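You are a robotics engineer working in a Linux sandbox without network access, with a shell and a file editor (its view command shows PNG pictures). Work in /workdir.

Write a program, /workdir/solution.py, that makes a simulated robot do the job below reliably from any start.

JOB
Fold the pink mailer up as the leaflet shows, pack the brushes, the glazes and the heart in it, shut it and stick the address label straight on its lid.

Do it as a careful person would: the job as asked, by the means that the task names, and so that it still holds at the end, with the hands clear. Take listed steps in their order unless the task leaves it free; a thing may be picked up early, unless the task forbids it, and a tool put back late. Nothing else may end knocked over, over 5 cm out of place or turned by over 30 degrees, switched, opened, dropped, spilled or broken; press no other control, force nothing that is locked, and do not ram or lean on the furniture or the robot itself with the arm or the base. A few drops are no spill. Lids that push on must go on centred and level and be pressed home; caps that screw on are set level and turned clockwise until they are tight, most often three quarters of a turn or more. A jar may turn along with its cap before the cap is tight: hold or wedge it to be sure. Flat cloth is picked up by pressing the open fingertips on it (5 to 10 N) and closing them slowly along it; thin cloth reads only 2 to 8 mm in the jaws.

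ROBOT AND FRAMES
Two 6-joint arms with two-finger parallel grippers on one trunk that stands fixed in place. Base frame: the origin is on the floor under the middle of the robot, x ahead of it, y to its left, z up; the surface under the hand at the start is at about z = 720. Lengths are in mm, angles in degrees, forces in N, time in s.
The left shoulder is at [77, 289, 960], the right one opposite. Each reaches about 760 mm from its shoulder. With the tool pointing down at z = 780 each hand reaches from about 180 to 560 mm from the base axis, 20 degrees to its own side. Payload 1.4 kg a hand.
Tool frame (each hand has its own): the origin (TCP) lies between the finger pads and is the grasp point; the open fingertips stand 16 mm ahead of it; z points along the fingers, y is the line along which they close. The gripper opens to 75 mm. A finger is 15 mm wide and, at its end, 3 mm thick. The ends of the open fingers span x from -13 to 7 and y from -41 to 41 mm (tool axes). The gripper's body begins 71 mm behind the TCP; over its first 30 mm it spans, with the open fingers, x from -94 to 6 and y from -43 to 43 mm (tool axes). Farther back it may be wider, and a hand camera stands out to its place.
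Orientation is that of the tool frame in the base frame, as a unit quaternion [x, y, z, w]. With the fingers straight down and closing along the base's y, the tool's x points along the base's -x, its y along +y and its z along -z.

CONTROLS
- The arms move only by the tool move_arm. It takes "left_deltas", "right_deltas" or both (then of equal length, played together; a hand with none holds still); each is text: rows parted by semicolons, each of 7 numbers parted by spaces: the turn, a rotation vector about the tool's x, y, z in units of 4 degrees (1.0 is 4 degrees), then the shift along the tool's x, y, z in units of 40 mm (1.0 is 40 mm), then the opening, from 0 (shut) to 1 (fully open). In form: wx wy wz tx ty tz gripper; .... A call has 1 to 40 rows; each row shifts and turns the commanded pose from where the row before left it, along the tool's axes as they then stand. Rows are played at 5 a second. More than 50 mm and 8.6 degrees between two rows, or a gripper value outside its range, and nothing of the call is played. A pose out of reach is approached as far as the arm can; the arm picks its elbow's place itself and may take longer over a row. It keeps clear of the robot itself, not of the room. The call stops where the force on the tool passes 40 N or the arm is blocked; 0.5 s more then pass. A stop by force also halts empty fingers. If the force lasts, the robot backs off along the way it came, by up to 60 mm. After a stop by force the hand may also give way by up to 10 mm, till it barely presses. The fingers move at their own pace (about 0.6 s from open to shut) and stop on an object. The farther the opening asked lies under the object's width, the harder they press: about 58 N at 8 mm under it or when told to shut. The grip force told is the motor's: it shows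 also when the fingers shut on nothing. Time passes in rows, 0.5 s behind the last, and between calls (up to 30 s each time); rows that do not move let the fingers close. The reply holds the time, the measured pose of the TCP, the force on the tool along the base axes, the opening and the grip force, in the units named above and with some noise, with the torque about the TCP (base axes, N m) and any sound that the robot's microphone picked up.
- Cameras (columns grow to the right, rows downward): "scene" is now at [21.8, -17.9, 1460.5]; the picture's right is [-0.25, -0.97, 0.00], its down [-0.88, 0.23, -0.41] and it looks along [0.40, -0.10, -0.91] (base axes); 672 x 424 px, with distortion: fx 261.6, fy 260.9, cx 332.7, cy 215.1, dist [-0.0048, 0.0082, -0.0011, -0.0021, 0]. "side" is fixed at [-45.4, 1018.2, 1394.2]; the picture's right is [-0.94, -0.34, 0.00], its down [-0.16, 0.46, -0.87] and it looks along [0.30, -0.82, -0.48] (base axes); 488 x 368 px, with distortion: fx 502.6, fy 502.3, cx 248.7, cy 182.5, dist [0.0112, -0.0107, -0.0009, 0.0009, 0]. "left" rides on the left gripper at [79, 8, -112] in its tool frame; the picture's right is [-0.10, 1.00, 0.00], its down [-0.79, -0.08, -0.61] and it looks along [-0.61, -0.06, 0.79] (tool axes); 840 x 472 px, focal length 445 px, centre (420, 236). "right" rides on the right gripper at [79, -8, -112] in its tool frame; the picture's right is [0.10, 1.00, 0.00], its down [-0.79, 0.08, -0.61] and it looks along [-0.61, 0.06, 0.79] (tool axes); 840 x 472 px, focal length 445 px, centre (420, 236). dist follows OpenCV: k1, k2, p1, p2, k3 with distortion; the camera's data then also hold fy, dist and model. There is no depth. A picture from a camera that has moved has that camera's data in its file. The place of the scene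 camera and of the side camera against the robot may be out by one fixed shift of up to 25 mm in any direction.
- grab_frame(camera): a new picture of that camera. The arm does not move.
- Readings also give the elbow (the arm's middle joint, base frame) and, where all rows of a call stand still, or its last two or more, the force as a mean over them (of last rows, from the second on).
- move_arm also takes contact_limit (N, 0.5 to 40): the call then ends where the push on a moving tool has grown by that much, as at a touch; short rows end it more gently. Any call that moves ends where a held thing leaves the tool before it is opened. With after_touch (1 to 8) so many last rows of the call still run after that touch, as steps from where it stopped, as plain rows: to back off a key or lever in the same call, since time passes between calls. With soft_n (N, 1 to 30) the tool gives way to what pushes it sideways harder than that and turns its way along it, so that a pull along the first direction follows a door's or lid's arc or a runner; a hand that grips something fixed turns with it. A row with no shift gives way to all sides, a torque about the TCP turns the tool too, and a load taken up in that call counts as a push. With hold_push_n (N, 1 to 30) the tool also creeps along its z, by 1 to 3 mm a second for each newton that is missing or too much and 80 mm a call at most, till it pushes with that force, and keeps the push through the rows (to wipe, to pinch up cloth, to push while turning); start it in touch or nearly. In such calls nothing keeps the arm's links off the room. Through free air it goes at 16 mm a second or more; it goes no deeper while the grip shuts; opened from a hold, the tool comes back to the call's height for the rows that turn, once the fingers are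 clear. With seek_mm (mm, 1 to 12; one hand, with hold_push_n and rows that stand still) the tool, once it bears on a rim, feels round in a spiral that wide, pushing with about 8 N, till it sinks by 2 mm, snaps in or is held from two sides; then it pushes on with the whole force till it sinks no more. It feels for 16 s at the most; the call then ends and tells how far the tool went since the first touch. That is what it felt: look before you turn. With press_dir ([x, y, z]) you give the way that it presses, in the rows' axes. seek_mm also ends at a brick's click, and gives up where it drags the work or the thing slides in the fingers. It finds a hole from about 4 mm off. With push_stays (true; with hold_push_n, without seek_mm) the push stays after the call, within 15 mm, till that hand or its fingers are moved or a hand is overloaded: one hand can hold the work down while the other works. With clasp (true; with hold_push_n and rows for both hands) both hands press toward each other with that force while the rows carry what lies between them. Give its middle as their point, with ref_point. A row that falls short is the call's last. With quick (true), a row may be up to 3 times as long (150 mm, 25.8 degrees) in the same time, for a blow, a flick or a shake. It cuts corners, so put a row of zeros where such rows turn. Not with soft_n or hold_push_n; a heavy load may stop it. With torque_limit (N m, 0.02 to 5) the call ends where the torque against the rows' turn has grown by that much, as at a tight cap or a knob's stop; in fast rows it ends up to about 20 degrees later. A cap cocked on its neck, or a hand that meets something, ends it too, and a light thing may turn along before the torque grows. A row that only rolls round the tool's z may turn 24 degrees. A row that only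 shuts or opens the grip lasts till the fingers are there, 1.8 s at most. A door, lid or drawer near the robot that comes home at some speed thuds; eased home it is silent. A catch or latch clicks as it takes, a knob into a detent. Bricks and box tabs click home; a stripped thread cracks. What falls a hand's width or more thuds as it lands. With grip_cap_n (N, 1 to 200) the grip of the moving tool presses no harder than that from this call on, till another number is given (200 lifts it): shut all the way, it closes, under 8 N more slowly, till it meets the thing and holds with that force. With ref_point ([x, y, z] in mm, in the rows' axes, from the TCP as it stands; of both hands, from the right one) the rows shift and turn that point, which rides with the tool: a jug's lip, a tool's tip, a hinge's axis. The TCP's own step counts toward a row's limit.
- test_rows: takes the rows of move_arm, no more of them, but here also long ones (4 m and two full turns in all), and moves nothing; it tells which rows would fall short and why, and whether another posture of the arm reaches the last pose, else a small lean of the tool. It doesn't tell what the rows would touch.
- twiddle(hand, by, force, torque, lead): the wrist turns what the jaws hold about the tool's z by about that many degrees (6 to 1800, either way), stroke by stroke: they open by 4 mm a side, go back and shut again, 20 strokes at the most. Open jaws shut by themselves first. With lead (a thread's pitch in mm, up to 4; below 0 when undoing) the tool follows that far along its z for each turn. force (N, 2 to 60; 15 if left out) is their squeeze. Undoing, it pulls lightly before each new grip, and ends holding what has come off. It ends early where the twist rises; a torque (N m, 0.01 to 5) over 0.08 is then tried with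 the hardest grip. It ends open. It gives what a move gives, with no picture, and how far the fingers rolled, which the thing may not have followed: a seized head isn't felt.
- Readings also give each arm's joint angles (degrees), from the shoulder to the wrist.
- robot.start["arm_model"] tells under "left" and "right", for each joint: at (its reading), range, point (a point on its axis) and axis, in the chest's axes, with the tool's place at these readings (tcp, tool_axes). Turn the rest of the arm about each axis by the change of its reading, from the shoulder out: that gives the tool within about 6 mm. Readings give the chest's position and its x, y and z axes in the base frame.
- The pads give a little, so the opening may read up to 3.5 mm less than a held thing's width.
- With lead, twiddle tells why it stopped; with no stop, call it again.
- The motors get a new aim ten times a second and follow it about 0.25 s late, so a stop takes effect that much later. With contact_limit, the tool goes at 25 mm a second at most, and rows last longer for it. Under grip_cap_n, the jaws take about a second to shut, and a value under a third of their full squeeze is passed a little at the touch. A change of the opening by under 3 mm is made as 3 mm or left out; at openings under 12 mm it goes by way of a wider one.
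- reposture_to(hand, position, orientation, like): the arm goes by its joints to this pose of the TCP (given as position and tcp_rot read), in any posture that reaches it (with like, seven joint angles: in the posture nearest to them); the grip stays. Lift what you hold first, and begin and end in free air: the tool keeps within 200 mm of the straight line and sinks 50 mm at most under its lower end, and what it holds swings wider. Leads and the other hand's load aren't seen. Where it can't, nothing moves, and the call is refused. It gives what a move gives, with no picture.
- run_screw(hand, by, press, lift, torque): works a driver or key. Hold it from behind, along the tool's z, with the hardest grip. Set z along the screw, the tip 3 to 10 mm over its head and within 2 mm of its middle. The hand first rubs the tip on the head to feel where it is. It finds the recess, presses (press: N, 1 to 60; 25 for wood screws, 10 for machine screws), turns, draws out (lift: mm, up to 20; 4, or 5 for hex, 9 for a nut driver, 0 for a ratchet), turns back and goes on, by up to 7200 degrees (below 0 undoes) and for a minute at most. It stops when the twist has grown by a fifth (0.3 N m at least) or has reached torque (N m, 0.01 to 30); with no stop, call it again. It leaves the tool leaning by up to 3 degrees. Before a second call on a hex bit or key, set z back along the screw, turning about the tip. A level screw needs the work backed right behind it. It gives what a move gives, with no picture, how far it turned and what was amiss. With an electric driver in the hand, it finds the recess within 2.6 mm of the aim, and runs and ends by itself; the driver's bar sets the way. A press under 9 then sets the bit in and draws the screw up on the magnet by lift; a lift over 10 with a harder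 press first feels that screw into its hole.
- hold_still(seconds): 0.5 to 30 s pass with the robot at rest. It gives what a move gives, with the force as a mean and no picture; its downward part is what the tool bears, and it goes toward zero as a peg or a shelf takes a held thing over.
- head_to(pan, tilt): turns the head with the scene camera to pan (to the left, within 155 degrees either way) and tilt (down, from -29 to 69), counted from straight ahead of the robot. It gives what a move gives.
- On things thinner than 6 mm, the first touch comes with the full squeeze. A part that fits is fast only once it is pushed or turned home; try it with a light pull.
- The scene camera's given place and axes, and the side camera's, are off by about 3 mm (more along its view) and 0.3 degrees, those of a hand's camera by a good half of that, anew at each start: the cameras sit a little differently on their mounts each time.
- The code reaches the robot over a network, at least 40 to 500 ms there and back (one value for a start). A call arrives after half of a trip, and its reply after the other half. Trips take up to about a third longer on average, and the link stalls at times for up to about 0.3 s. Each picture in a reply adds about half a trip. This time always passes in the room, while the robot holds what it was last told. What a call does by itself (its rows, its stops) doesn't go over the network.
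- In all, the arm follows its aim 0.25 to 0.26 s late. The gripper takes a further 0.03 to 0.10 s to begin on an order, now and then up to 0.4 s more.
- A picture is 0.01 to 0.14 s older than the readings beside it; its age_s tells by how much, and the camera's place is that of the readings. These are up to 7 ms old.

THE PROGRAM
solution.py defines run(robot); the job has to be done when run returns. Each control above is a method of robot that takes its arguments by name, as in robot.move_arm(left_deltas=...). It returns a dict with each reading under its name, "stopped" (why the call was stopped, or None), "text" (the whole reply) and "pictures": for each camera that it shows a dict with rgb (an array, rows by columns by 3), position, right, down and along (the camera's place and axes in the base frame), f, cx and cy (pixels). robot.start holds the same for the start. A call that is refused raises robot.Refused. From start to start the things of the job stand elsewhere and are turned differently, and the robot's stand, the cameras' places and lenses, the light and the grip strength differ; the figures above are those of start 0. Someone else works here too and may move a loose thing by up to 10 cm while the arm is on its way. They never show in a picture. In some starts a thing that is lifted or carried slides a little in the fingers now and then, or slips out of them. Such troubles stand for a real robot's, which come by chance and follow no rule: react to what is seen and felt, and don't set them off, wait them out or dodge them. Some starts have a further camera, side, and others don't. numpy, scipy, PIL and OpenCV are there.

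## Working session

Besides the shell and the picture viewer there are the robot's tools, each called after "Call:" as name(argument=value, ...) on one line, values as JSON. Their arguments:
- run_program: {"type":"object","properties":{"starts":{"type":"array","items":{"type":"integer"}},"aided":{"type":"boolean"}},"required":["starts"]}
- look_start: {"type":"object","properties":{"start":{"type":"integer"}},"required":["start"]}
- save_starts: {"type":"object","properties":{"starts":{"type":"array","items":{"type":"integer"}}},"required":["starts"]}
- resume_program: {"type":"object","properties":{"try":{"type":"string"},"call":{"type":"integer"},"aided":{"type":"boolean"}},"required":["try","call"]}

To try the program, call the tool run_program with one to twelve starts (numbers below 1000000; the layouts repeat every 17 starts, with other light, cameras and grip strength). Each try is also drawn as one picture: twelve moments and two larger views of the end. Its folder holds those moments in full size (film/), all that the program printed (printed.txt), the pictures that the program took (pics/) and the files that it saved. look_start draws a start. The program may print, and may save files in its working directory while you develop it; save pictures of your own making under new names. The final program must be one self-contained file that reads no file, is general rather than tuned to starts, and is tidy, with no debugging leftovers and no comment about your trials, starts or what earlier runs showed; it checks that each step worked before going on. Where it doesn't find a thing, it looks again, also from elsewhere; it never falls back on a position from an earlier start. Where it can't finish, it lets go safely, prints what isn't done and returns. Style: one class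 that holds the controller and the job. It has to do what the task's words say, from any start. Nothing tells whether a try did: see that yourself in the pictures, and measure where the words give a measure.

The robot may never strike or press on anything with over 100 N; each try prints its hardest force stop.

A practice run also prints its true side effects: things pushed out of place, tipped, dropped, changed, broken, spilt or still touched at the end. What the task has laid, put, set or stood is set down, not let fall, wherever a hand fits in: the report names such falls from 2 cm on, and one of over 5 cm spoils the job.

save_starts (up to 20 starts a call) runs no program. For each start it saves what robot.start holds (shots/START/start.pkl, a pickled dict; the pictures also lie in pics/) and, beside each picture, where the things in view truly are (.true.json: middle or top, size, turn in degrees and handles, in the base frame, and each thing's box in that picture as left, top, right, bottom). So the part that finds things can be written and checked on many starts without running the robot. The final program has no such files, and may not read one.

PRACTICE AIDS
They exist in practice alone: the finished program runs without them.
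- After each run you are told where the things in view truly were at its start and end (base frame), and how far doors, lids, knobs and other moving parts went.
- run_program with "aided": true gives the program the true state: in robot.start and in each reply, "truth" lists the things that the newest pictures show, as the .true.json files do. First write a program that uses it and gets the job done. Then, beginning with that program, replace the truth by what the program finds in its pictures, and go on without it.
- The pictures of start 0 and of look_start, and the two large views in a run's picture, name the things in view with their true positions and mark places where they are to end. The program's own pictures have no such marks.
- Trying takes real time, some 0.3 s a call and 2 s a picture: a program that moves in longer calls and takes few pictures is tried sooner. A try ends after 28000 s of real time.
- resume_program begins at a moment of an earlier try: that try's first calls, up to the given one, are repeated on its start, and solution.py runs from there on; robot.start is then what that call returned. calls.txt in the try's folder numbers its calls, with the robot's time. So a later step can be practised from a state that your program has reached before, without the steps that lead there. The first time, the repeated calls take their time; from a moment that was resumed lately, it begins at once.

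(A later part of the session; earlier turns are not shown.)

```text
truly, at the start (base frame, mm): pink mailer middle [369.0, -155.0, 721.0], turned -112.0 degrees; brushes middle [449.0, 214.0, 738.0], turned -159.0 degrees; pink mailer inside top [372.0, -157.0, 723.0], turned -112.0 degrees; glazes middle [420.0, 283.0, 739.0], turned -154.0 degrees; heart middle [373.0, 345.0, 738.0], turned -163.0 degrees; address label middle [439.0, -459.0, 795.0], turned -124.0 degrees; pink mailer right outer wall middle [321.0, -276.0, 721.0], turned to -0.0 degrees (shut 90.0, open 0.0); pink mailer front wall middle [285.0, -122.0, 721.0], turned to 0.0 degrees (shut 90.0, open 0.0); pink mailer right front ear middle [241.0, -235.0, 721.0], turned to -0.0 degrees (shut 90.0, open 0.0); pink mailer back wall middle [453.0, -189.0, 721.0], turned to -0.0 degrees (shut 90.0, open 0.0); pink mailer right wall top middle [308.0, -308.0, 721.0], turned to -0.0 degrees (shut 90.0, open 0.0); pink mailer right back ear middle [407.0, -301.0, 721.0], turned to 0.0 degrees (shut 90.0, open 0.0); pink mailer right inner wall middle [295.0, -340.0, 721.0], turned to 0.0 degrees (shut 90.0, open 0.0); pink mailer left outer wall middle [417.0, -34.0, 721.0], turned to -0.0 degrees (shut 90.0, open 0.0); pink mailer left front ear middle [330.0, -10.0, 721.0], turned to -0.0 degrees (shut 90.0, open 0.0); pink mailer lid middle [535.0, -222.0, 721.0], turned to 0.0 degrees (shut 90.0, open 0.0)
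truly, at the end (base frame, mm): pink mailer middle [379.0, -69.0, 721.0], turned -105.0 degrees; brushes middle [421.0, -77.0, 731.0], turned 75.0 degrees; pink mailer inside top [382.0, -70.0, 723.0], turned -105.0 degrees; glazes middle [398.0, -41.0, 732.0], turned 68.0 degrees; heart middle [347.0, -58.0, 731.0], turned -110.0 degrees; address label middle [376.0, -90.0, 795.0], turned -105.0 degrees; label feeder middle [476.0, -485.0, 757.0], turned -125.0 degrees; goods board middle [420.0, 283.0, 725.0], turned -157.0 degrees; pink mailer right wall top middle [354.0, -161.0, 784.0], turned to 92.7 degrees (shut 90.0, open 0.0); pink mailer right outer wall middle [353.0, -164.0, 753.0], turned to 89.6 degrees (shut 90.0, open 0.0); pink mailer right lid wing middle [353.0, -151.0, 770.0], turned to 92.4 degrees (shut 90.0, open 0.0); pink mailer right back ear middle [385.0, -169.0, 751.0], turned to 89.5 degrees (shut 90.0, open 0.0); pink mailer right inner wall middle [355.0, -157.0, 753.0], turned to 86.6 degrees (shut 90.0, open 0.0); pink mailer right front ear middle [322.0, -152.0, 752.0], turned to 89.5 degrees (shut 90.0, open 0.0); pink mailer lid middle [379.0, -69.0, 793.0], turned to 79.9 degrees (shut 90.0, open 0.0)
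truly, parts that move: pink mailer right outer wall turns from 90 (shut) to 0 (open) degrees: -0 at the start, -0 to 90.5 on the way, 89.6 at the end; pink mailer front wall turns from 90 (shut) to 0 (open) degrees: 0 at the start, 0 to 137.8 on the way, 89.3 at the end; pink mailer right front ear turns from 90 (shut) to 0 (open) degrees: -0 at the start, -4.5 to 159.8 on the way, 89.5 at the end; pink mailer back wall turns from 90 (shut) to 0 (open) degrees: -0 at the start, -0 to 91.2 on the way, 91.2 at the end; pink mailer right wall top turns from 90 (shut) to 0 (open) degrees: -0 at the start, -0.4 to 92.7 on the way, 92.7 at the end; pink mailer right back ear turns from 90 (shut) to 0 (open) degrees: 0 at the start, 0 to 172 on the way, 89.5 at the end; pink mailer right inner wall turns from 90 (shut) to 0 (open) degrees: 0 at the start, 0 to 108.6 on the way, 86.6 at the end; pink mailer left outer wall turns from 90 (shut) to 0 (open) degrees: -0 at the start, -0 to 92.1 on the way, 89.6 at the end
skipped seat
The label is stuck 33 mm and 9 degrees off its place.
done (np.float64(33.22040477186155), np.float64(9.499999999999998))

start 100: the program ran to its end; ended at 1948 s after 738 calls; force stops 1, the hardest at 40 N; side effects: none; picture: runs/095_start100/film.png
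truly, at the start (base frame, mm): pink mailer middle [378.0, 41.0, 721.0], turned -65.0 degrees; brushes middle [618.0, 430.0, 738.0], turned -110.0 degrees; pink mailer inside top [382.0, 43.0, 723.0], turned -65.0 degrees; glazes middle [547.0, 453.0, 739.0], turned -105.0 degrees; heart middle [469.0, 458.0, 738.0], turned -114.0 degrees; address label middle [410.0, -370.0, 795.0], turned -60.0 degrees; label feeder middle [449.0, -347.0, 757.0], turned -60.0 degrees; pink mailer right inner wall middle [461.0, -140.0, 721.0], turned to 0.0 degrees (shut 90.0, open 0.0); pink mailer right front ear middle [347.0, -106.0, 721.0], turned to -0.0 degrees (shut 90.0, open 0.0); pink mailer right wall top middle [447.0, -109.0, 721.0], turned to -0.0 degrees (shut 90.0, open 0.0); pink mailer right outer wall middle [432.0, -77.0, 721.0], turned to -0.0 degrees (shut 90.0, open 0.0); pink mailer left inner wall middle [295.0, 222.0, 721.0], turned to 0.0 degrees (shut 90.0, open 0.0); pink mailer left wall top middle [309.0, 191.0, 721.0], turned to -0.0 degrees (shut 90.0, open 0.0); goods board middle [547.0, 453.0, 725.0], turned -108.0 degrees
truly, at the end (base frame, mm): pink mailer middle [411.0, -35.0, 721.0], turned -90.0 degrees; brushes middle [454.0, -25.0, 731.0], turned 90.0 degrees; pink mailer inside top [415.0, -35.0, 723.0], turned -90.0 degrees; glazes middle [427.0, -29.0, 732.0], turned 90.0 degrees; heart middle [389.0, -36.0, 731.0], turned -91.0 degrees; address label middle [413.0, -59.0, 784.0], turned -90.0 degrees; label feeder middle [449.0, -347.0, 757.0], turned -60.0 degrees; goods board middle [547.0, 453.0, 725.0], turned -108.0 degrees; pink mailer right wall top middle [410.0, -130.0, 785.0], turned to 89.7 degrees (shut 90.0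, open 0.0); pink mailer right front ear middle [377.0, -130.0, 752.0], turned to 89.9 degrees (shut 90.0, open 0.0); pink mailer right outer wall middle [410.0, -134.0, 753.0], turned to 89.6 degrees (shut 90.0, open 0.0); pink mailer right inner wall middle [410.0, -126.0, 754.0], turned to 89.7 degrees (shut 90.0, open 0.0); pink mailer right lid wing middle [411.0, -121.0, 759.0], turned to 92.2 degrees (shut 90.0, open 0.0); pink mailer right back ear middle [442.0, -130.0, 751.0], turned to 90.0 degrees (shut 90.0, open 0.0)
truly, parts that move: pink mailer right inner wall turns from 90 (shut) to 0 (open) degrees: 0 at the start, 0 to 108.1 on the way, 89.7 at the end; pink mailer right front ear turns from 90 (shut) to 0 (open) degrees: -0 at the start, -5.8 to 160.5 on the way, 89.9 at the end; pink mailer right wall top turns from 90 (shut) to 0 (open) degrees: -0 at the start, -0.1 to 98 on the way, 89.7 at the end; pink mailer right outer wall turns from 90 (shut) to 0 (open) degrees: -0 at the start, -0.2 to 90.4 on the way, 89.6 at the end; pink mailer left inner wall turns from 90 (shut) to 0 (open) degrees: 0 at the start, 0 to 110.9 on the way, 94.6 at the end; pink mailer left wall top turns from 90 (shut) to 0 (open) degrees: -0 at the start, -4.3 to 85.2 on the way, 84.8 at the end; pink mailer left back ear turns from 90 (shut) to 0 (open) degrees: 0 at the start, 0 to 172 on the way, 89.5 at the end; pink mailer left outer wall turns from 90 (shut) to 0 (open) degrees: -0 at the start, -0.3 to 91.8 on the way, 89.6 at the end
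done (np.float64(1.1616313706437347), np.float64(0.4999999999999997))

start 101: the program ran to its end; ended at 1772 s after 765 calls; force stops 0; side effects: none; picture: runs/095_start101/film.png
truly, at the start (base frame, mm): pink mailer middle [450.0, -142.0, 721.0], turned -107.0 degrees; brushes middle [433.0, 203.0, 738.0], turned 123.0 degrees; pink mailer inside top [454.0, -143.0, 723.0], turned -107.0 degrees; glazes middle [494.0, 247.0, 739.0], turned 128.0 degrees; heart middle [544.0, 307.0, 738.0], turned 119.0 degrees; address label middle [414.0, -475.0, 795.0], turned -96.0 degrees; pink mailer front wall middle [364.0, -115.0, 721.0], turned to 0.0 degrees (shut 90.0, open 0.0); pink mailer right front ear middle [329.0, -231.0, 721.0], turned to -0.0 degrees (shut 90.0, open 0.0); pink mailer right outer wall middle [412.0, -266.0, 721.0], turned to -0.0 degrees (shut 90.0, open 0.0); pink mailer left front ear middle [401.0, 0.0, 721.0], turned to -0.0 degrees (shut 90.0, open 0.0); pink mailer right wall top middle [401.0, -299.0, 721.0], turned to -0.0 degrees (shut 90.0, open 0.0); pink mailer back wall middle [537.0, -169.0, 721.0], turned to -0.0 degrees (shut 90.0, open 0.0); pink mailer left outer wall middle [489.0, -18.0, 721.0], turned to -0.0 degrees (shut 90.0, open 0.0); pink mailer right inner wall middle [391.0, -332.0, 721.0], turned to 0.0 degrees (shut 90.0, open 0.0); pink mailer right back ear middle [499.0, -284.0, 721.0], turned to 0.0 degrees (shut 90.0, open 0.0); pink mailer left wall top middle [499.0, 15.0, 721.0], turned to -0.0 degrees (shut 90.0, open 0.0)
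truly, at the end (base frame, mm): pink mailer middle [413.0, -40.0, 721.0], turned -95.0 degrees; brushes middle [457.0, -42.0, 731.0], turned 85.0 degrees; pink mailer inside top [417.0, -40.0, 723.0], turned -95.0 degrees; glazes middle [430.0, -39.0, 732.0], turned 85.0 degrees; heart middle [392.0, -40.0, 731.0], turned 85.0 degrees; address label middle [415.0, -62.0, 784.0], turned -95.0 degrees; label feeder middle [458.0, -480.0, 757.0], turned -96.0 degrees; goods board middle [494.0, 247.0, 725.0], turned 125.0 degrees; pink mailer right wall top middle [405.0, -135.0, 785.0], turned to 90.0 degrees (shut 90.0, open 0.0); pink mailer right front ear middle [372.0, -132.0, 752.0], turned to 89.8 degrees (shut 90.0, open 0.0); pink mailer right outer wall middle [405.0, -138.0, 753.0], turned to 89.6 degrees (shut 90.0, open 0.0); pink mailer right inner wall middle [405.0, -131.0, 754.0], turned to 89.3 degrees (shut 90.0, open 0.0); pink mailer right lid wing middle [406.0, -126.0, 759.0], turned to 92.0 degrees (shut 90.0, open 0.0); pink mailer right back ear middle [437.0, -137.0, 751.0], turned to 90.0 degrees (shut 90.0, open 0.0)
truly, parts that move: pink mailer front wall turns from 90 (shut) to 0 (open) degrees: 0 at the start, 0 to 138.4 on the way, 89.2 at the end; pink mailer right front ear turns from 90 (shut) to 0 (open) degrees: -0 at the start, -5.3 to 160.4 on the way, 89.8 at the end; pink mailer right outer wall turns from 90 (shut) to 0 (open) degrees: -0 at the start, -0 to 90.5 on the way, 89.6 at the end; pink mailer left front ear turns from 90 (shut) to 0 (open) degrees: -0 at the start, -5.3 to 160.7 on the way, 89.5 at the end; pink mailer right wall top turns from 90 (shut) to 0 (open) degrees: -0 at the start, -0.3 to 90.3 on the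 way, 90 at the end; pink mailer back wall turns from 90 (shut) to 0 (open) degrees: -0 at the start, -0.1 to 91.2 on the way, 91.2 at the end; pink mailer left outer wall turns from 90 (shut) to 0 (open) degrees: -0 at the start, -0.1 to 91.7 on the way, 89.6 at the end; pink mailer right inner wall turns from 90 (shut) to 0 (open) degrees: 0 at the start, 0 to 109.5 on the way, 89.3 at the end
done (np.float64(2.306938036995473), np.float64(0.4999999999999995))

start 106: the program ran to its end; ended at 1739 s after 760 calls; force stops 0; side effects: none; picture: runs/095_start106/film.png
truly, at the start (base frame, mm): pink mailer middle [225.0, 38.0, 721.0], turned -92.0 degrees; brushes middle [341.0, 430.0, 738.0], turned -91.0 degrees; pink mailer inside top [228.0, 38.0, 723.0], turned -92.0 degrees; glazes middle [266.0, 429.0, 739.0], turned -86.0 degrees; heart middle [191.0, 407.0, 738.0], turned -95.0 degrees; address label middle [285.0, -314.0, 795.0], turned -108.0 degrees; pink mailer back wall middle [315.0, 34.0, 721.0], turned to -0.0 degrees (shut 90.0, open 0.0); goods board middle [266.0, 429.0, 725.0], turned -89.0 degrees; pink mailer left back ear middle [319.0, 155.0, 721.0], turned to 0.0 degrees (shut 90.0, open 0.0); pink mailer lid middle [404.0, 30.0, 721.0], turned to 0.0 degrees (shut 90.0, open 0.0); pink mailer left inner wall middle [233.0, 237.0, 721.0], turned to 0.0 degrees (shut 90.0, open 0.0); pink mailer right back ear middle [308.0, -87.0, 721.0], turned to -0.0 degrees (shut 90.0, open 0.0); pink mailer left outer wall middle [230.0, 168.0, 721.0], turned to -0.0 degrees (shut 90.0, open 0.0); pink mailer front wall middle [134.0, 42.0, 721.0], turned to 0.0 degrees (shut 90.0, open 0.0); pink mailer right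 outer wall middle [219.0, -92.0, 721.0], turned to -0.0 degrees (shut 90.0, open 0.0); pink mailer left wall top middle [232.0, 203.0, 721.0], turned to 0.0 degrees (shut 90.0, open 0.0)
truly, at the end (base frame, mm): pink mailer middle [409.0, -26.0, 721.0], turned -88.0 degrees; brushes middle [452.0, -23.0, 731.0], turned 92.0 degrees; pink mailer inside top [413.0, -26.0, 723.0], turned -88.0 degrees; glazes middle [425.0, -25.0, 732.0], turned 93.0 degrees; heart middle [387.0, -27.0, 731.0], turned 92.0 degrees; address label middle [413.0, -50.0, 784.0], turned -86.0 degrees; goods board middle [266.0, 429.0, 725.0], turned -89.0 degrees; label feeder middle [328.0, -328.0, 757.0], turned -108.0 degrees; pink mailer right wall top middle [413.0, -121.0, 785.0], turned to 90.4 degrees (shut 90.0, open 0.0); pink mailer right front ear middle [380.0, -123.0, 752.0], turned to 89.6 degrees (shut 90.0, open 0.0); pink mailer right outer wall middle [413.0, -125.0, 753.0], turned to 89.6 degrees (shut 90.0, open 0.0); pink mailer right inner wall middle [413.0, -118.0, 753.0], turned to 89.0 degrees (shut 90.0, open 0.0); pink mailer right lid wing middle [413.0, -112.0, 759.0], turned to 92.4 degrees (shut 90.0, open 0.0); pink mailer right back ear middle [445.0, -120.0, 751.0], turned to 89.6 degrees (shut 90.0, open 0.0)
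truly, parts that move: pink mailer back wall turns from 90 (shut) to 0 (open) degrees: -0 at the start, -0.2 to 91.2 on the way, 91.2 at the end; pink mailer left back ear turns from 90 (shut) to 0 (open) degrees: 0 at the start, 0 to 172 on the way, 89.5 at the end; pink mailer lid turns from 90 (shut) to 0 (open) degrees: 0 at the start, -57.9 to 91.1 on the way, 91.1 at the end; pink mailer left inner wall turns from 90 (shut) to 0 (open) degrees: 0 at the start, 0 to 107 on the way, 88.1 at the end; pink mailer right back ear turns from 90 (shut) to 0 (open) degrees: -0 at the start, -0 to 172 on the way, 89.6 at the end; pink mailer left outer wall turns from 90 (shut) to 0 (open) degrees: -0 at the start, -0.1 to 90.5 on the way, 89.6 at the end; pink mailer front wall turns from 90 (shut) to 0 (open) degrees: 0 at the start, 0 to 140.1 on the way, 89.2 at the end; pink mailer right outer wall turns from 90 (shut) to 0 (open) degrees: -0 at the start, -0.2 to 91.9 on the way, 89.6 at the end
done (np.float64(1.691438642100611), np.float64(0.5000000000000009))

start 108: the program ran to its end; ended at 1863 s after 826 calls; force stops 0; side effects: none; picture: runs/095_start108/film.png
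truly, at the start (base frame, mm): pink mailer middle [389.0, -146.0, 721.0], turned -160.0 degrees; brushes middle [417.0, 277.0, 738.0], turned -109.0 degrees; pink mailer inside top [391.0, -150.0, 723.0], turned -160.0 degrees; glazes middle [345.0, 299.0, 739.0], turned -104.0 degrees; heart middle [267.0, 301.0, 738.0], turned -113.0 degrees; address label middle [388.0, -496.0, 795.0], turned -112.0 degrees; pink mailer back wall middle [420.0, -231.0, 721.0], turned to -0.0 degrees (shut 90.0, open 0.0); pink mailer right outer wall middle [267.0, -190.0, 721.0], turned to -0.0 degrees (shut 90.0, open 0.0); pink mailer right back ear middle [306.0, -271.0, 721.0], turned to 0.0 degrees (shut 90.0, open 0.0); pink mailer front wall middle [358.0, -61.0, 721.0], turned to 0.0 degrees (shut 90.0, open 0.0); pink mailer right wall top middle [234.0, -202.0, 721.0], turned to -0.0 degrees (shut 90.0, open 0.0); pink mailer right front ear middle [245.0, -104.0, 721.0], turned to -0.0 degrees (shut 90.0, open 0.0); pink mailer right inner wall middle [202.0, -214.0, 721.0], turned to -0.0 degrees (shut 90.0, open 0.0); pink mailer lid middle [451.0, -315.0, 721.0], turned to 0.0 degrees (shut 90.0, open 0.0); pink mailer right lid wing middle [347.0, -353.0, 721.0], turned to 0.0 degrees (shut 90.0, open 0.0); pink mailer left outer wall middle [511.0, -101.0, 721.0], turned to -0.0 degrees (shut 90.0, open 0.0)
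truly, at the end (base frame, mm): pink mailer middle [425.0, -48.0, 721.0], turned -86.0 degrees; brushes middle [468.0, -48.0, 731.0], turned 94.0 degrees; pink mailer inside top [429.0, -48.0, 723.0], turned -86.0 degrees; glazes middle [441.0, -44.0, 732.0], turned 94.0 degrees; heart middle [403.0, -49.0, 731.0], turned 94.0 degrees; address label middle [428.0, -72.0, 784.0], turned -86.0 degrees; label feeder middle [430.0, -513.0, 757.0], turned -112.0 degrees; goods board middle [345.0, 299.0, 725.0], turned -107.0 degrees; pink mailer right wall top middle [431.0, -143.0, 785.0], turned to 90.3 degrees (shut 90.0, open 0.0); pink mailer right front ear middle [398.0, -145.0, 752.0], turned to 89.9 degrees (shut 90.0, open 0.0); pink mailer right outer wall middle [431.0, -146.0, 753.0], turned to 89.6 degrees (shut 90.0, open 0.0); pink mailer right inner wall middle [431.0, -139.0, 753.0], turned to 89.0 degrees (shut 90.0, open 0.0); pink mailer right lid wing middle [431.0, -134.0, 759.0], turned to 93.3 degrees (shut 90.0, open 0.0); pink mailer right back ear middle [463.0, -141.0, 751.0], turned to 90.0 degrees (shut 90.0, open 0.0)
truly, parts that move: pink mailer back wall turns from 90 (shut) to 0 (open) degrees: -0 at the start, -0 to 91.2 on the way, 91.1 at the end; pink mailer right outer wall turns from 90 (shut) to 0 (open) degrees: -0 at the start, -0.5 to 90.5 on the way, 89.6 at the end; pink mailer right back ear turns from 90 (shut) to 0 (open) degrees: 0 at the start, 0 to 172 on the way, 90 at the end; pink mailer front wall turns from 90 (shut) to 0 (open) degrees: 0 at the start, 0 to 138.8 on the way, 89.3 at the end; pink mailer right wall top turns from 90 (shut) to 0 (open) degrees: -0 at the start, -0.4 to 90.6 on the way, 90.3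 at the end; pink mailer right front ear turns from 90 (shut) to 0 (open) degrees: -0 at the start, -6.1 to 160 on the way, 89.9 at the end; pink mailer right inner wall turns from 90 (shut) to 0 (open) degrees: -0 at the start, -0 to 134.7 on the way, 89 at the end; pink mailer lid turns from 90 (shut) to 0 (open) degrees: 0 at the start, -59 to 91.2 on the way, 91.2 at the end
skipped seat
done (np.float64(1.6254102525877996), np.float64(0.4999999999999997))

start 105: the program ran to its end; ended at 2120 s after 830 calls; force stops 1, the hardest at 41 N; side effects: none; picture: runs/095_start105/film.png
truly, at the start (base frame, mm): pink mailer middle [310.0, -84.0, 721.0], turned -59.0 degrees; brushes middle [257.0, 235.0, 738.0], turned 176.0 degrees; pink mailer inside top [314.0, -82.0, 723.0], turned -59.0 degrees; glazes middle [261.0, 310.0, 739.0], turned -179.0 degrees; heart middle [244.0, 387.0, 738.0], turned 172.0 degrees; address label middle [289.0, -422.0, 795.0], turned -89.0 degrees; goods board middle [261.0, 310.0, 725.0], turned 178.0 degrees; pink mailer left lid wing middle [407.0, 104.0, 721.0], turned to 0.0 degrees (shut 90.0, open 0.0); pink mailer front wall middle [233.0, -131.0, 721.0], turned to 0.0 degrees (shut 90.0, open 0.0); pink mailer left outer wall middle [243.0, 27.0, 721.0], turned to -0.0 degrees (shut 90.0, open 0.0); pink mailer left front ear middle [171.0, -27.0, 721.0], turned to -0.0 degrees (shut 90.0, open 0.0); pink mailer back wall middle [388.0, -37.0, 721.0], turned to -0.0 degrees (shut 90.0, open 0.0); pink mailer left back ear middle [323.0, 66.0, 721.0], turned to 0.0 degrees (shut 90.0, open 0.0); pink mailer left wall top middle [225.0, 57.0, 721.0], turned to -0.0 degrees (shut 90.0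, open 0.0); pink mailer right outer wall middle [378.0, -195.0, 721.0], turned to -0.0 degrees (shut 90.0, open 0.0); pink mailer right front ear middle [297.0, -234.0, 721.0], turned to -0.0 degrees (shut 90.0, open 0.0)
truly, at the end (base frame, mm): 
truly, parts that move: pink mailer left lid wing turns from 90 (shut) to 0 (open) degrees: 0 at the start, 0 to 157.1 on the way, 93.6 at the end; pink mailer front wall turns from 90 (shut) to 0 (open) degrees: 0 at the start, 0 to 138.7 on the way, 89.9 at the end; pink mailer left outer wall turns from 90 (shut) to 0 (open) degrees: -0 at the start, -0.7 to 91.2 on the way, 89.6 at the end; pink mailer left front ear turns from 90 (shut) to 0 (open) degrees: -0 at the start, -5.8 to 160 on the way, 89.5 at the end; pink mailer back wall turns from 90 (shut) to 0 (open) degrees: -0 at the start, -0.2 to 91.2 on the way, 89.4 at the end; pink mailer left back ear turns from 90 (shut) to 0 (open) degrees: 0 at the start, 0 to 172 on the way, 89.5 at the end; pink mailer left wall top turns from 90 (shut) to 0 (open) degrees: -0 at the start, -4.4 to 94.2 on the way, 92.5 at the end; pink mailer right outer wall turns from 90 (shut) to 0 (open) degrees: -0 at the start, -0 to 90.4 on the way, 89.6 at the end
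too many troubles
```

```bash
cd /workdir; grep -E "TROUBLE|STEP" runs/095_start99/log.txt | cut -c1-200 | tail -40; echo ----; grep -E "TROUBLE|STEP" runs/095_start105/log.txt | cut -c1-200 | tail -50
```

```text
#62 t154 STEP bending the back ear by 80 degrees | box[366, -159, 721] y-112 t0 lbe100 | off [-2.4 -3.   0.2]  
#101 t246 STEP bending the back ear by 80 degrees | box[370, -153, 721] y-111 t0 lbe99 rbe99 | off [-2.4 -3.5 -0.3]  
#162 t391 STEP bending the front by 38 degrees | box[372, -152, 722] y-112 t0 F47 lbe99 rbe99 | off [-2.6 -1.9 -0.2]  
#178 t516 STEP bending the front by 66 degrees | box[376, -151, 722] y-112 t0 F79 lbe99 rbe99 | off [-4.1 -2.8 -0.6] F-4 
#201 t592 STEP bending the front ear by 80 degrees | box[375, -150, 722] y-112 t0 F82 lfe94 lbe99 rbe99 | off [-2.3 -2.3 -0.4] F-9 
#224 t669 STEP bending the front ear by 80 degrees | box[377, -152, 722] y-111 t0 F82 lfe94 lbe99 rfe93 rbe99 | off [-3.5 -2.5 -0.6] F-10 
#242 t714 STEP bending the inner by 9 degrees | box[375, -155, 722] y-111 t0 F82 lfe94 lbe99 rfe93 rbe98 li15 | off [-0.5  0.5 -0.6] F-10 
#260 t753 STEP bending the inner by 9 degrees | box[378, -150, 722] y-111 t0 F82 lfe94 lbe99 rfe93 rbe98 li15 ri17 | off [-4.7 -7.9 -0.1] F-10 
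#275 t791 STEP roll | box[374, -151, 721] y-111 t0 F82 B29 lfe94 lbe99 rfe93 rbe91 li10 ri17 | off [-2.6 -2.8 -0.2] F-10 li+4 
  TROUBLE walls the tabs of the left wall do not click fold_walls:2586 perform:1348 roll:1905
#314 t868 STEP roll | box[370, -153, 721] y-110 t0 F82 B82 lfe87 lbe89 rfe92 rbe92 lo50 lt42 li49 ri17 | off [-2.4 -2.3 -0.6] F-10 lfe+6 lbe+10 li+14 ri+14 
  TROUBLE walls the tabs of the left wall do not click fold_walls:2586 perform:1348 roll:1905
#337 t906 STEP roll | box[370, -153, 721] y-110 t0 F82 B81 lfe96 lbe99 rfe93 rbe93 lo50 lt23 li59 ri17 | off [-1.1 -1.8 -0.8] F-10 lt+18 ro-4 ri+12 
  TROUBLE walls the tabs of the left wall do not click fold_walls:2586 perform:1348 roll:1905
#363 t951 STEP roll | box[372, -151, 721] y-111 t0 F82 B45 lfe96 lbe99 rfe94 rbe92 lo50 lt11 li70 ri17 | off [-4.1 -4.1 -0.3] F-11 lo-7 lt+26 li-20 ri+9 
#447 t1095 STEP roll | box[368, -149, 721] y-118 t0 F87 B86 lfe89 lbe89 rfe86 rbe87 lo89 lt86 li93 ri16 lw-2 | off [-3.2 -3.4 -0.6] rfe+7 rbe+4 ri+7 
#504 t1228 STEP roll | box[408, -73, 721] y-97 t0 F89 B88 lfe89 lbe89 rfe89 rbe89 lo89 lt86 li93 ro89 rt91 ri87 | off [-2.9 -2.7 -0.4]  
#531 t1292 STEP bending the wing by 80 degrees | box[404, -80, 721] y-97 t0 F89 B90 lfe89 lbe89 rfe89 rbe89 lo89 lt86 li93 ro89 rt91 ri87 lw33 | off [-3.3 -1.1 -1. ] lw+16 
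#556 t1356 STEP bending the wing by 80 degrees | box[405, -80, 721] y-97 t0 F89 B89 lfe89 lbe89 rfe89 rbe89 lo89 lt86 li93 ro89 rt91 ri87 lw92 | off [-3.9 -2.  -0.2] lfe-4 lbe-4 
#583 t1425 STEP bending the wing by 80 degrees | box[405, -80, 721] y-97 t0 F89 B89 lfe89 lbe89 rfe89 rbe89 lo89 lt86 li93 ro89 rt91 ri87 lw92 rw92 | off [-3.5 -1.6 -0.1] lfe-4 lbe-4 
#609 t1481 STEP bending the flap by 68 degrees | box[409, -80, 721] y-99 t0 F89 B89 L-31 T80 lfe89 lbe89 rfe89 rbe89 lo89 lt86 li93 ro89 rt91 ri87 lw92 rw92 | off [-3.9 -2.1 -0.2] T+4 lfe-4 lbe-4 
#630 t1523 STEP brushes | box[409, -80, 721] y-99 t0 F89 B89 L-31 T80 lfe89 lbe89 rfe89 rbe89 lo89 lt86 li93 ro89 rt91 ri87 lw92 rw92 | off [-4.7 -2.1 -0.4] lfe-4 lbe-4 bru [-0.9 12.  11. ] y179 t0
#643 t1548 STEP brushes | box[410, -80, 721] y-99 t0 F89 B89 L-31 T80 lfe89 lbe89 rfe89 rbe89 lo89 lt86 li93 ro89 rt91 ri87 lw92 rw92 | off [-3.7 -3.   0.5] lfe-4 lbe-4 lt+4 bru [-1.6 42.3 11. ] y-179
#666 t1591 STEP glazes | box[410, -80, 721] y-99 t0 F89 B89 L-31 T80 lfe89 lbe89 rfe89 rbe89 lo89 lt86 li93 ro89 rt91 ri87 lw92 rw92 | off [-3.8 -0.9 -0.2] lfe-4 lbe-4 lt+4 bru [-1.6 42.3 11. ] y-179 
#679 t1618 STEP glazes | box[410, -80, 721] y-99 t0 F89 B89 L-31 T80 lfe89 lbe89 rfe89 rbe89 lo89 lt86 li93 ro89 rt91 ri87 lw92 rw92 | off [-2.4 -2.4 -0.4] lfe-4 lbe-4 lt+4 bru [-1.8 43.3 11. ] y-180 
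#713 t1666 STEP glazes | box[411, -80, 721] y-99 t0 F89 B89 L-30 T80 lfe89 lbe89 rfe89 rbe89 lo89 lt86 li93 ro89 rt91 ri87 lw92 rw92 | off [-4.2 -2.9 -0.1] lfe-4 lbe-4 lt+5 bru [-1.8 43.3 11. ] y-180 
#725 t1683 STEP glazes | box[412, -80, 721] y-99 t0 F89 B89 L-30 T80 lfe89 lbe89 rfe89 rbe89 lo89 lt86 li93 ro89 rt91 ri87 lw92 rw92 | off [-2.3 -2.5 -0.1] lfe-4 lbe-4 lt+5 bru [-1.8 43.3 11. ] y-180 
#748 t1727 STEP heart | box[412, -80, 721] y-99 t0 F89 B89 L-30 T80 lfe89 lbe89 rfe89 rbe89 lo89 lt86 li93 ro89 rt91 ri87 lw92 rw92 | off [-4.1 -2.7  0. ] lfe-4 lbe-4 lt+6 bru [-1.8 43.3 11. ] y-180 t
#802 t1820 STEP bending the lid by 80 degrees | box[412, -80, 721] y-99 t0 F89 B91 L68 T103 lfe89 lbe89 rfe89 rbe89 lo89 lt86 li93 ro89 rt91 ri87 lw92 rw92 | off [-6.9  3.2  0. ] T-15 lfe-4 lbe-4 lt+6
#849 t1895 STEP bending the lid by 80 degrees | box[384, -73, 721] y-85 t0 F89 B91 L65 T104 lfe89 lbe89 rfe89 rbe89 lo89 lt85 li93 ro89 rt91 ri87 lw91 rw92 | off [ 2.   1.9 -4.9] T-59 lfe-4 lbe-4 lt+6
#896 t1971 STEP bending the lid by 80 degrees | box[400, -73, 721] y-94 t0 F89 B91 L62 T104 lfe89 lbe89 rfe89 rbe89 lo89 lt85 li93 ro89 rt92 ri86 lw91 rw92 | off [-8.3 -1.5  0.3] L+16 T-15 lfe-4 lbe-4
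#941 t2045 STEP bending the lid by 80 degrees | box[408, -74, 721] y-98 t0 F89 B91 L79 T98 lfe89 lbe89 rfe89 rbe89 lo89 lt85 li93 ro89 rt92 ri86 lw91 rw92 | off [-8.9  3.6  0.5] T-9 lfe-4 lbe-4 lt+6 b
#987 t2138 STEP laying the label | box[410, -74, 721] y-98 t0 F89 B91 L76 T100 lfe89 lbe89 rfe89 rbe89 lo89 lt85 li93 ro89 rt92 ri86 lw91 rw92 | off [-7.1  0.5  0.2] L+5 T-10 lfe-4 lbe-4 lt+7 bru [-3.
#1012 t2184 STEP pressing the label on | box[379, -69, 721] y-105 t0 F89 B91 L79 T98 lfe89 lbe89 rfe89 rbe89 lo89 lt85 li93 ro89 rt92 ri86 lw91 rw92 | off [25.2 -4.7  6.8] T-8 lfe-4 lbe-4 lt+7 bru [-3
----
#62 t162 STEP bending the back ear by 80 degrees | box[314, -89, 721] y-59 t0 lbe98 | off [-13.   -4.2  -0. ]  
#116 t290 STEP bending the back ear by 80 degrees | box[336, -87, 721] y-102 t0 lbe97 rbe98 | off [-11.5  -5.1   0.3]  
#174 t423 STEP bending the front by 38 degrees | box[401, -134, 722] y-122 t0 F45 lbe96 rbe97 | off [-12.7  -4.1  -0.1]  
#189 t547 STEP bending the front by 66 degrees | box[402, -133, 722] y-122 t0 F79 lbe96 rbe97 | off [-13.   -4.8  -0.2] F-9 
#212 t622 STEP bending the front ear by 80 degrees | box[402, -133, 721] y-122 t0 F82 lfe94 lbe96 rbe97 | off [-12.6  -4.8  -0.2] F-13 
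#235 t700 STEP bending the front ear by 80 degrees | box[401, -134, 722] y-122 t0 F82 lfe94 lbe96 rfe94 rbe97 | off [-12.4  -4.1  -0.1] F-14 
#253 t745 STEP bending the inner by 9 degrees | box[399, -138, 722] y-122 t0 F82 lfe94 lbe96 rfe94 rbe97 li15 | off [-9.   0.  -0.2] F-14 
#285 t815 STEP bending the inner by 9 degrees | box[314, -100, 722] y-64 t0 F82 lfe94 lbe96 rfe94 rbe98 li15 ri16 | off [-10.3  -7.4   0.7] F-13 
#300 t858 STEP roll | box[314, -100, 722] y-64 t0 F82 B29 lfe94 lbe96 rfe94 rbe91 li12 ri16 | off [-9.2 -4.8  0.1] F-13 
#369 t999 STEP roll | box[394, -85, 721] y-101 t0 F87 B90 lfe89 lbe89 rfe91 rbe91 lo89 lt90 li88 ri16 | off [-12.4  -4.5  -0.2]  
  TROUBLE walls an arm was stopped: stopped in row 2 (left hand): the force on the tool passed its limit at 41 N (the readings are from after the stop); the commanded pose is now the measured one move
#398 t1092 STEP roll | box[487, -75, 721] y-81 t0 F87 B90 lfe89 lbe89 rfe91 rbe91 lo89 lt92 li86 ri16 | off [-14.4  -4.   -0.1] li+5 
#442 t1195 STEP roll | box[518, -73, 721] y-86 t0 F90 B89 lfe89 lbe89 rfe89 rbe89 lo89 lt92 li86 ro89 rt91 ri87 | off [-14.   -3.9   0.2] F-4 li+5 
#484 t1294 STEP bending the wing by 80 degrees | box[415, -20, 721] y-89 t0 F90 B90 lfe89 lbe89 rfe89 rbe89 lo89 lt92 li86 ro89 rt91 ri87 lw35 | off [-10.6  -2.7  -0.8] li+5 lw+9 
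#509 t1358 STEP bending the wing by 80 degrees | box[415, -20, 721] y-89 t0 F90 B89 lfe89 lbe89 rfe89 rbe89 lo89 lt92 li86 ro89 rt91 ri87 lw93 | off [-11.6  -4.   -0.4] li+5 
#551 t1468 STEP bending the wing by 80 degrees | box[432, 24, 721] y-92 t0 F90 B89 lfe89 lbe89 rfe89 rbe89 lo89 lt92 li86 ro89 rt91 ri88 lw93 rw92 | off [-10.9  -4.2  -0.2] li+5 
#576 t1525 STEP bending the flap by 68 degrees | box[436, 25, 721] y-94 t0 F90 B89 L-33 T82 lfe89 lbe89 rfe89 rbe89 lo89 lt92 li86 ro89 rt91 ri87 lw93 rw92 | off [-11.8  -4.1   0.5] li+5 
#594 t1557 STEP brushes | box[436, 25, 721] y-94 t0 F89 B89 L-33 T82 lfe89 lbe89 rfe89 rbe89 lo89 lt92 li86 ro89 rt91 ri87 lw93 rw92 | off [-11.8  -4.1   0.5] li+5 
  TROUBLE brushes something is in the way of the brushes stow:2626 perform:1348 pack:2320 put:2290
#618 t1603 STEP brushes | box[437, 0, 721] y-98 t0 F90 B89 L-32 T82 lfe89 lbe89 rfe89 rbe89 lo89 lt92 li86 ro89 rt91 ri87 lw93 rw92 | off [-12.1  -3.4   0.4] L-4 li+5 
  TROUBLE brushes the left arm was stopped on its way stow:2626 perform:1348 pack:2318 approach:1357 go:1163
#637 t1638 STEP brushes | box[437, 0, 721] y-98 t0 F90 B89 L-32 T82 lfe89 lbe89 rfe89 rbe89 lo89 lt92 li86 ro89 rt91 ri87 lw93 rw92 | off [-12.2  -4.2   0.4] L-4 rfe-4 rbe-4 li+5 
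#660 t1681 STEP brushes | box[437, -2, 721] y-99 t0 F89 B89 L-33 T81 lfe89 lbe89 rfe89 rbe89 lo89 lt92 li86 ro89 rt91 ri87 lw93 rw92 | off [-16.1  -1.4   0.7] rfe-4 rbe-4 li+5 bru [-5.3 14.3 11. ] y0 
#670 t1695 STEP brushes | box[440, -2, 721] y-99 t0 F89 B89 L-33 T81 lfe89 lbe89 rfe89 rbe89 lo89 lt92 li86 ro89 rt91 ri87 lw93 rw92 | off [-17.   -1.8   0.2] rfe-4 rbe-4 li+5 bru [-4.9 43.8 11. ] y0 
#686 t1726 STEP glazes | box[440, -2, 721] y-99 t0 F89 B89 L-33 T81 lfe89 lbe89 rfe89 rbe89 lo89 lt92 li86 ro89 rt91 ri87 lw93 rw92 | off [-17.   -1.8   0.2] rfe-4 rbe-4 li+5 bru [-4.9 43.8 11. ] y0 t
  TROUBLE glazes the left arm was stopped on its way stow:2626 perform:1348 pack:2318 approach:1357 go:1163
#702 t1755 STEP glazes | box[440, -2, 721] y-99 t0 F89 B89 L-33 T81 lfe89 lbe89 rfe89 rbe89 lo89 lt92 li86 ro89 rt91 ri87 lw93 rw92 | off [-12.3  -4.5   0.9] rfe-4 rbe-4 li+5 bru [-4.9 43.8 11. ] y0 t
  TROUBLE glazes the glazes cannot be found stow:2619 find:2138
#721 t1808 STEP glazes | box[440, -2, 721] y-99 t0 F89 B89 L-33 T81 lfe89 lbe89 rfe89 rbe89 lo89 lt92 li86 ro89 rt91 ri87 lw93 rw92 | off [-12.6  -4.5   0.7] lbe-4 rfe-5 rbe-5 li+5 bru [-4.9 43.8 11. 
  TROUBLE glazes the glazes cannot be found stow:2619 find:2138
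#740 t1862 STEP glazes | box[440, -2, 721] y-99 t0 F89 B89 L-33 T81 lfe89 lbe89 rfe89 rbe89 lo89 lt92 li86 ro89 rt91 ri87 lw93 rw92 | off [-12.9  -4.3   0.6] lfe-4 lbe-4 rfe-5 rbe-5 li+6 bru [-4.9 43.
  TROUBLE glazes the glazes cannot be found stow:2619 find:2138
#759 t1915 STEP glazes | box[440, -2, 721] y-99 t0 F89 B89 L-33 T81 lfe89 lbe89 rfe89 rbe89 lo89 lt92 li86 ro89 rt91 ri87 lw93 rw92 | off [-13.   -4.3   0.6] lfe-4 lbe-4 rfe-5 rbe-6 li+6 bru [-4.9 43.
  TROUBLE glazes the glazes cannot be found stow:2619 find:2138
#778 t1967 STEP glazes | box[440, -2, 721] y-99 t0 F89 B89 L-33 T81 lfe89 lbe89 rfe89 rbe89 lo89 lt92 li86 ro89 rt91 ri87 lw93 rw92 | off [-13.1  -4.2   0.7] lfe-4 lbe-4 rfe-5 rbe-6 li+6 bru [-4.9 43.
  TROUBLE glazes the glazes cannot be found stow:2619 find:2138
#797 t2019 STEP glazes | box[440, -2, 721] y-99 t0 F89 B89 L-33 T81 lfe89 lbe89 rfe89 rbe89 lo89 lt92 li86 ro89 rt91 ri87 lw93 rw92 | off [-13.1  -4.    0.4] lfe-4 lbe-4 rfe-5 rbe-6 li+6 rt+4 ri+4 bru
  TROUBLE glazes the glazes cannot be found stow:2619 find:2138
#816 t2073 STEP glazes | box[440, -2, 721] y-99 t0 F89 B89 L-33 T81 lfe89 lbe89 rfe89 rbe89 lo89 lt92 li86 ro89 rt91 ri87 lw93 rw92 | off [-13.2  -3.9   0.4] lfe-4 lbe-4 rfe-5 rbe-6 li+6 rt+5 ri+4 bru
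  TROUBLE glazes the glazes cannot be found stow:2619 find:2138
```

```bash
cd /workdir; wc -l dev/c*.py; ls runs/095_start99 | head -50
```

```text
   331 dev/c0_head.py
   136 dev/c1_arm.py
   397 dev/c2_see.py
   136 dev/c3_move.py
   362 dev/c4_plan.py
   629 dev/c5_fold.py
   116 dev/c6_lid.py
   245 dev/c7_pack.py
   165 dev/c8_label.py
   155 dev/c9_job.py
  2672 total
calls.txt
ck_bending_the_back_ear_by_80_degrees.pkl
ck_bending_the_flap_by_68_degrees.pkl
ck_bending_the_front_by_38_degrees.pkl
ck_bending_the_front_by_66_degrees.pkl
ck_bending_the_front_ear_by_80_degrees.pkl
ck_bending_the_inner_by_9_degrees.pkl
ck_bending_the_lid_by_80_degrees.pkl
ck_bending_the_wing_by_80_degrees.pkl
ck_cal.pkl
ck_laying_the_label.pkl
ck_packed_brushes.pkl
ck_packed_glazes.pkl
ck_packed_heart.pkl
ck_pressing_the_label_on.pkl
ck_tray.pkl
ck_wall0.pkl
ck_wall1.pkl
ck_wall2.pkl
data.pkl
film
film.png
log.txt
pics
printed.txt
solution.py
world.pkl
```

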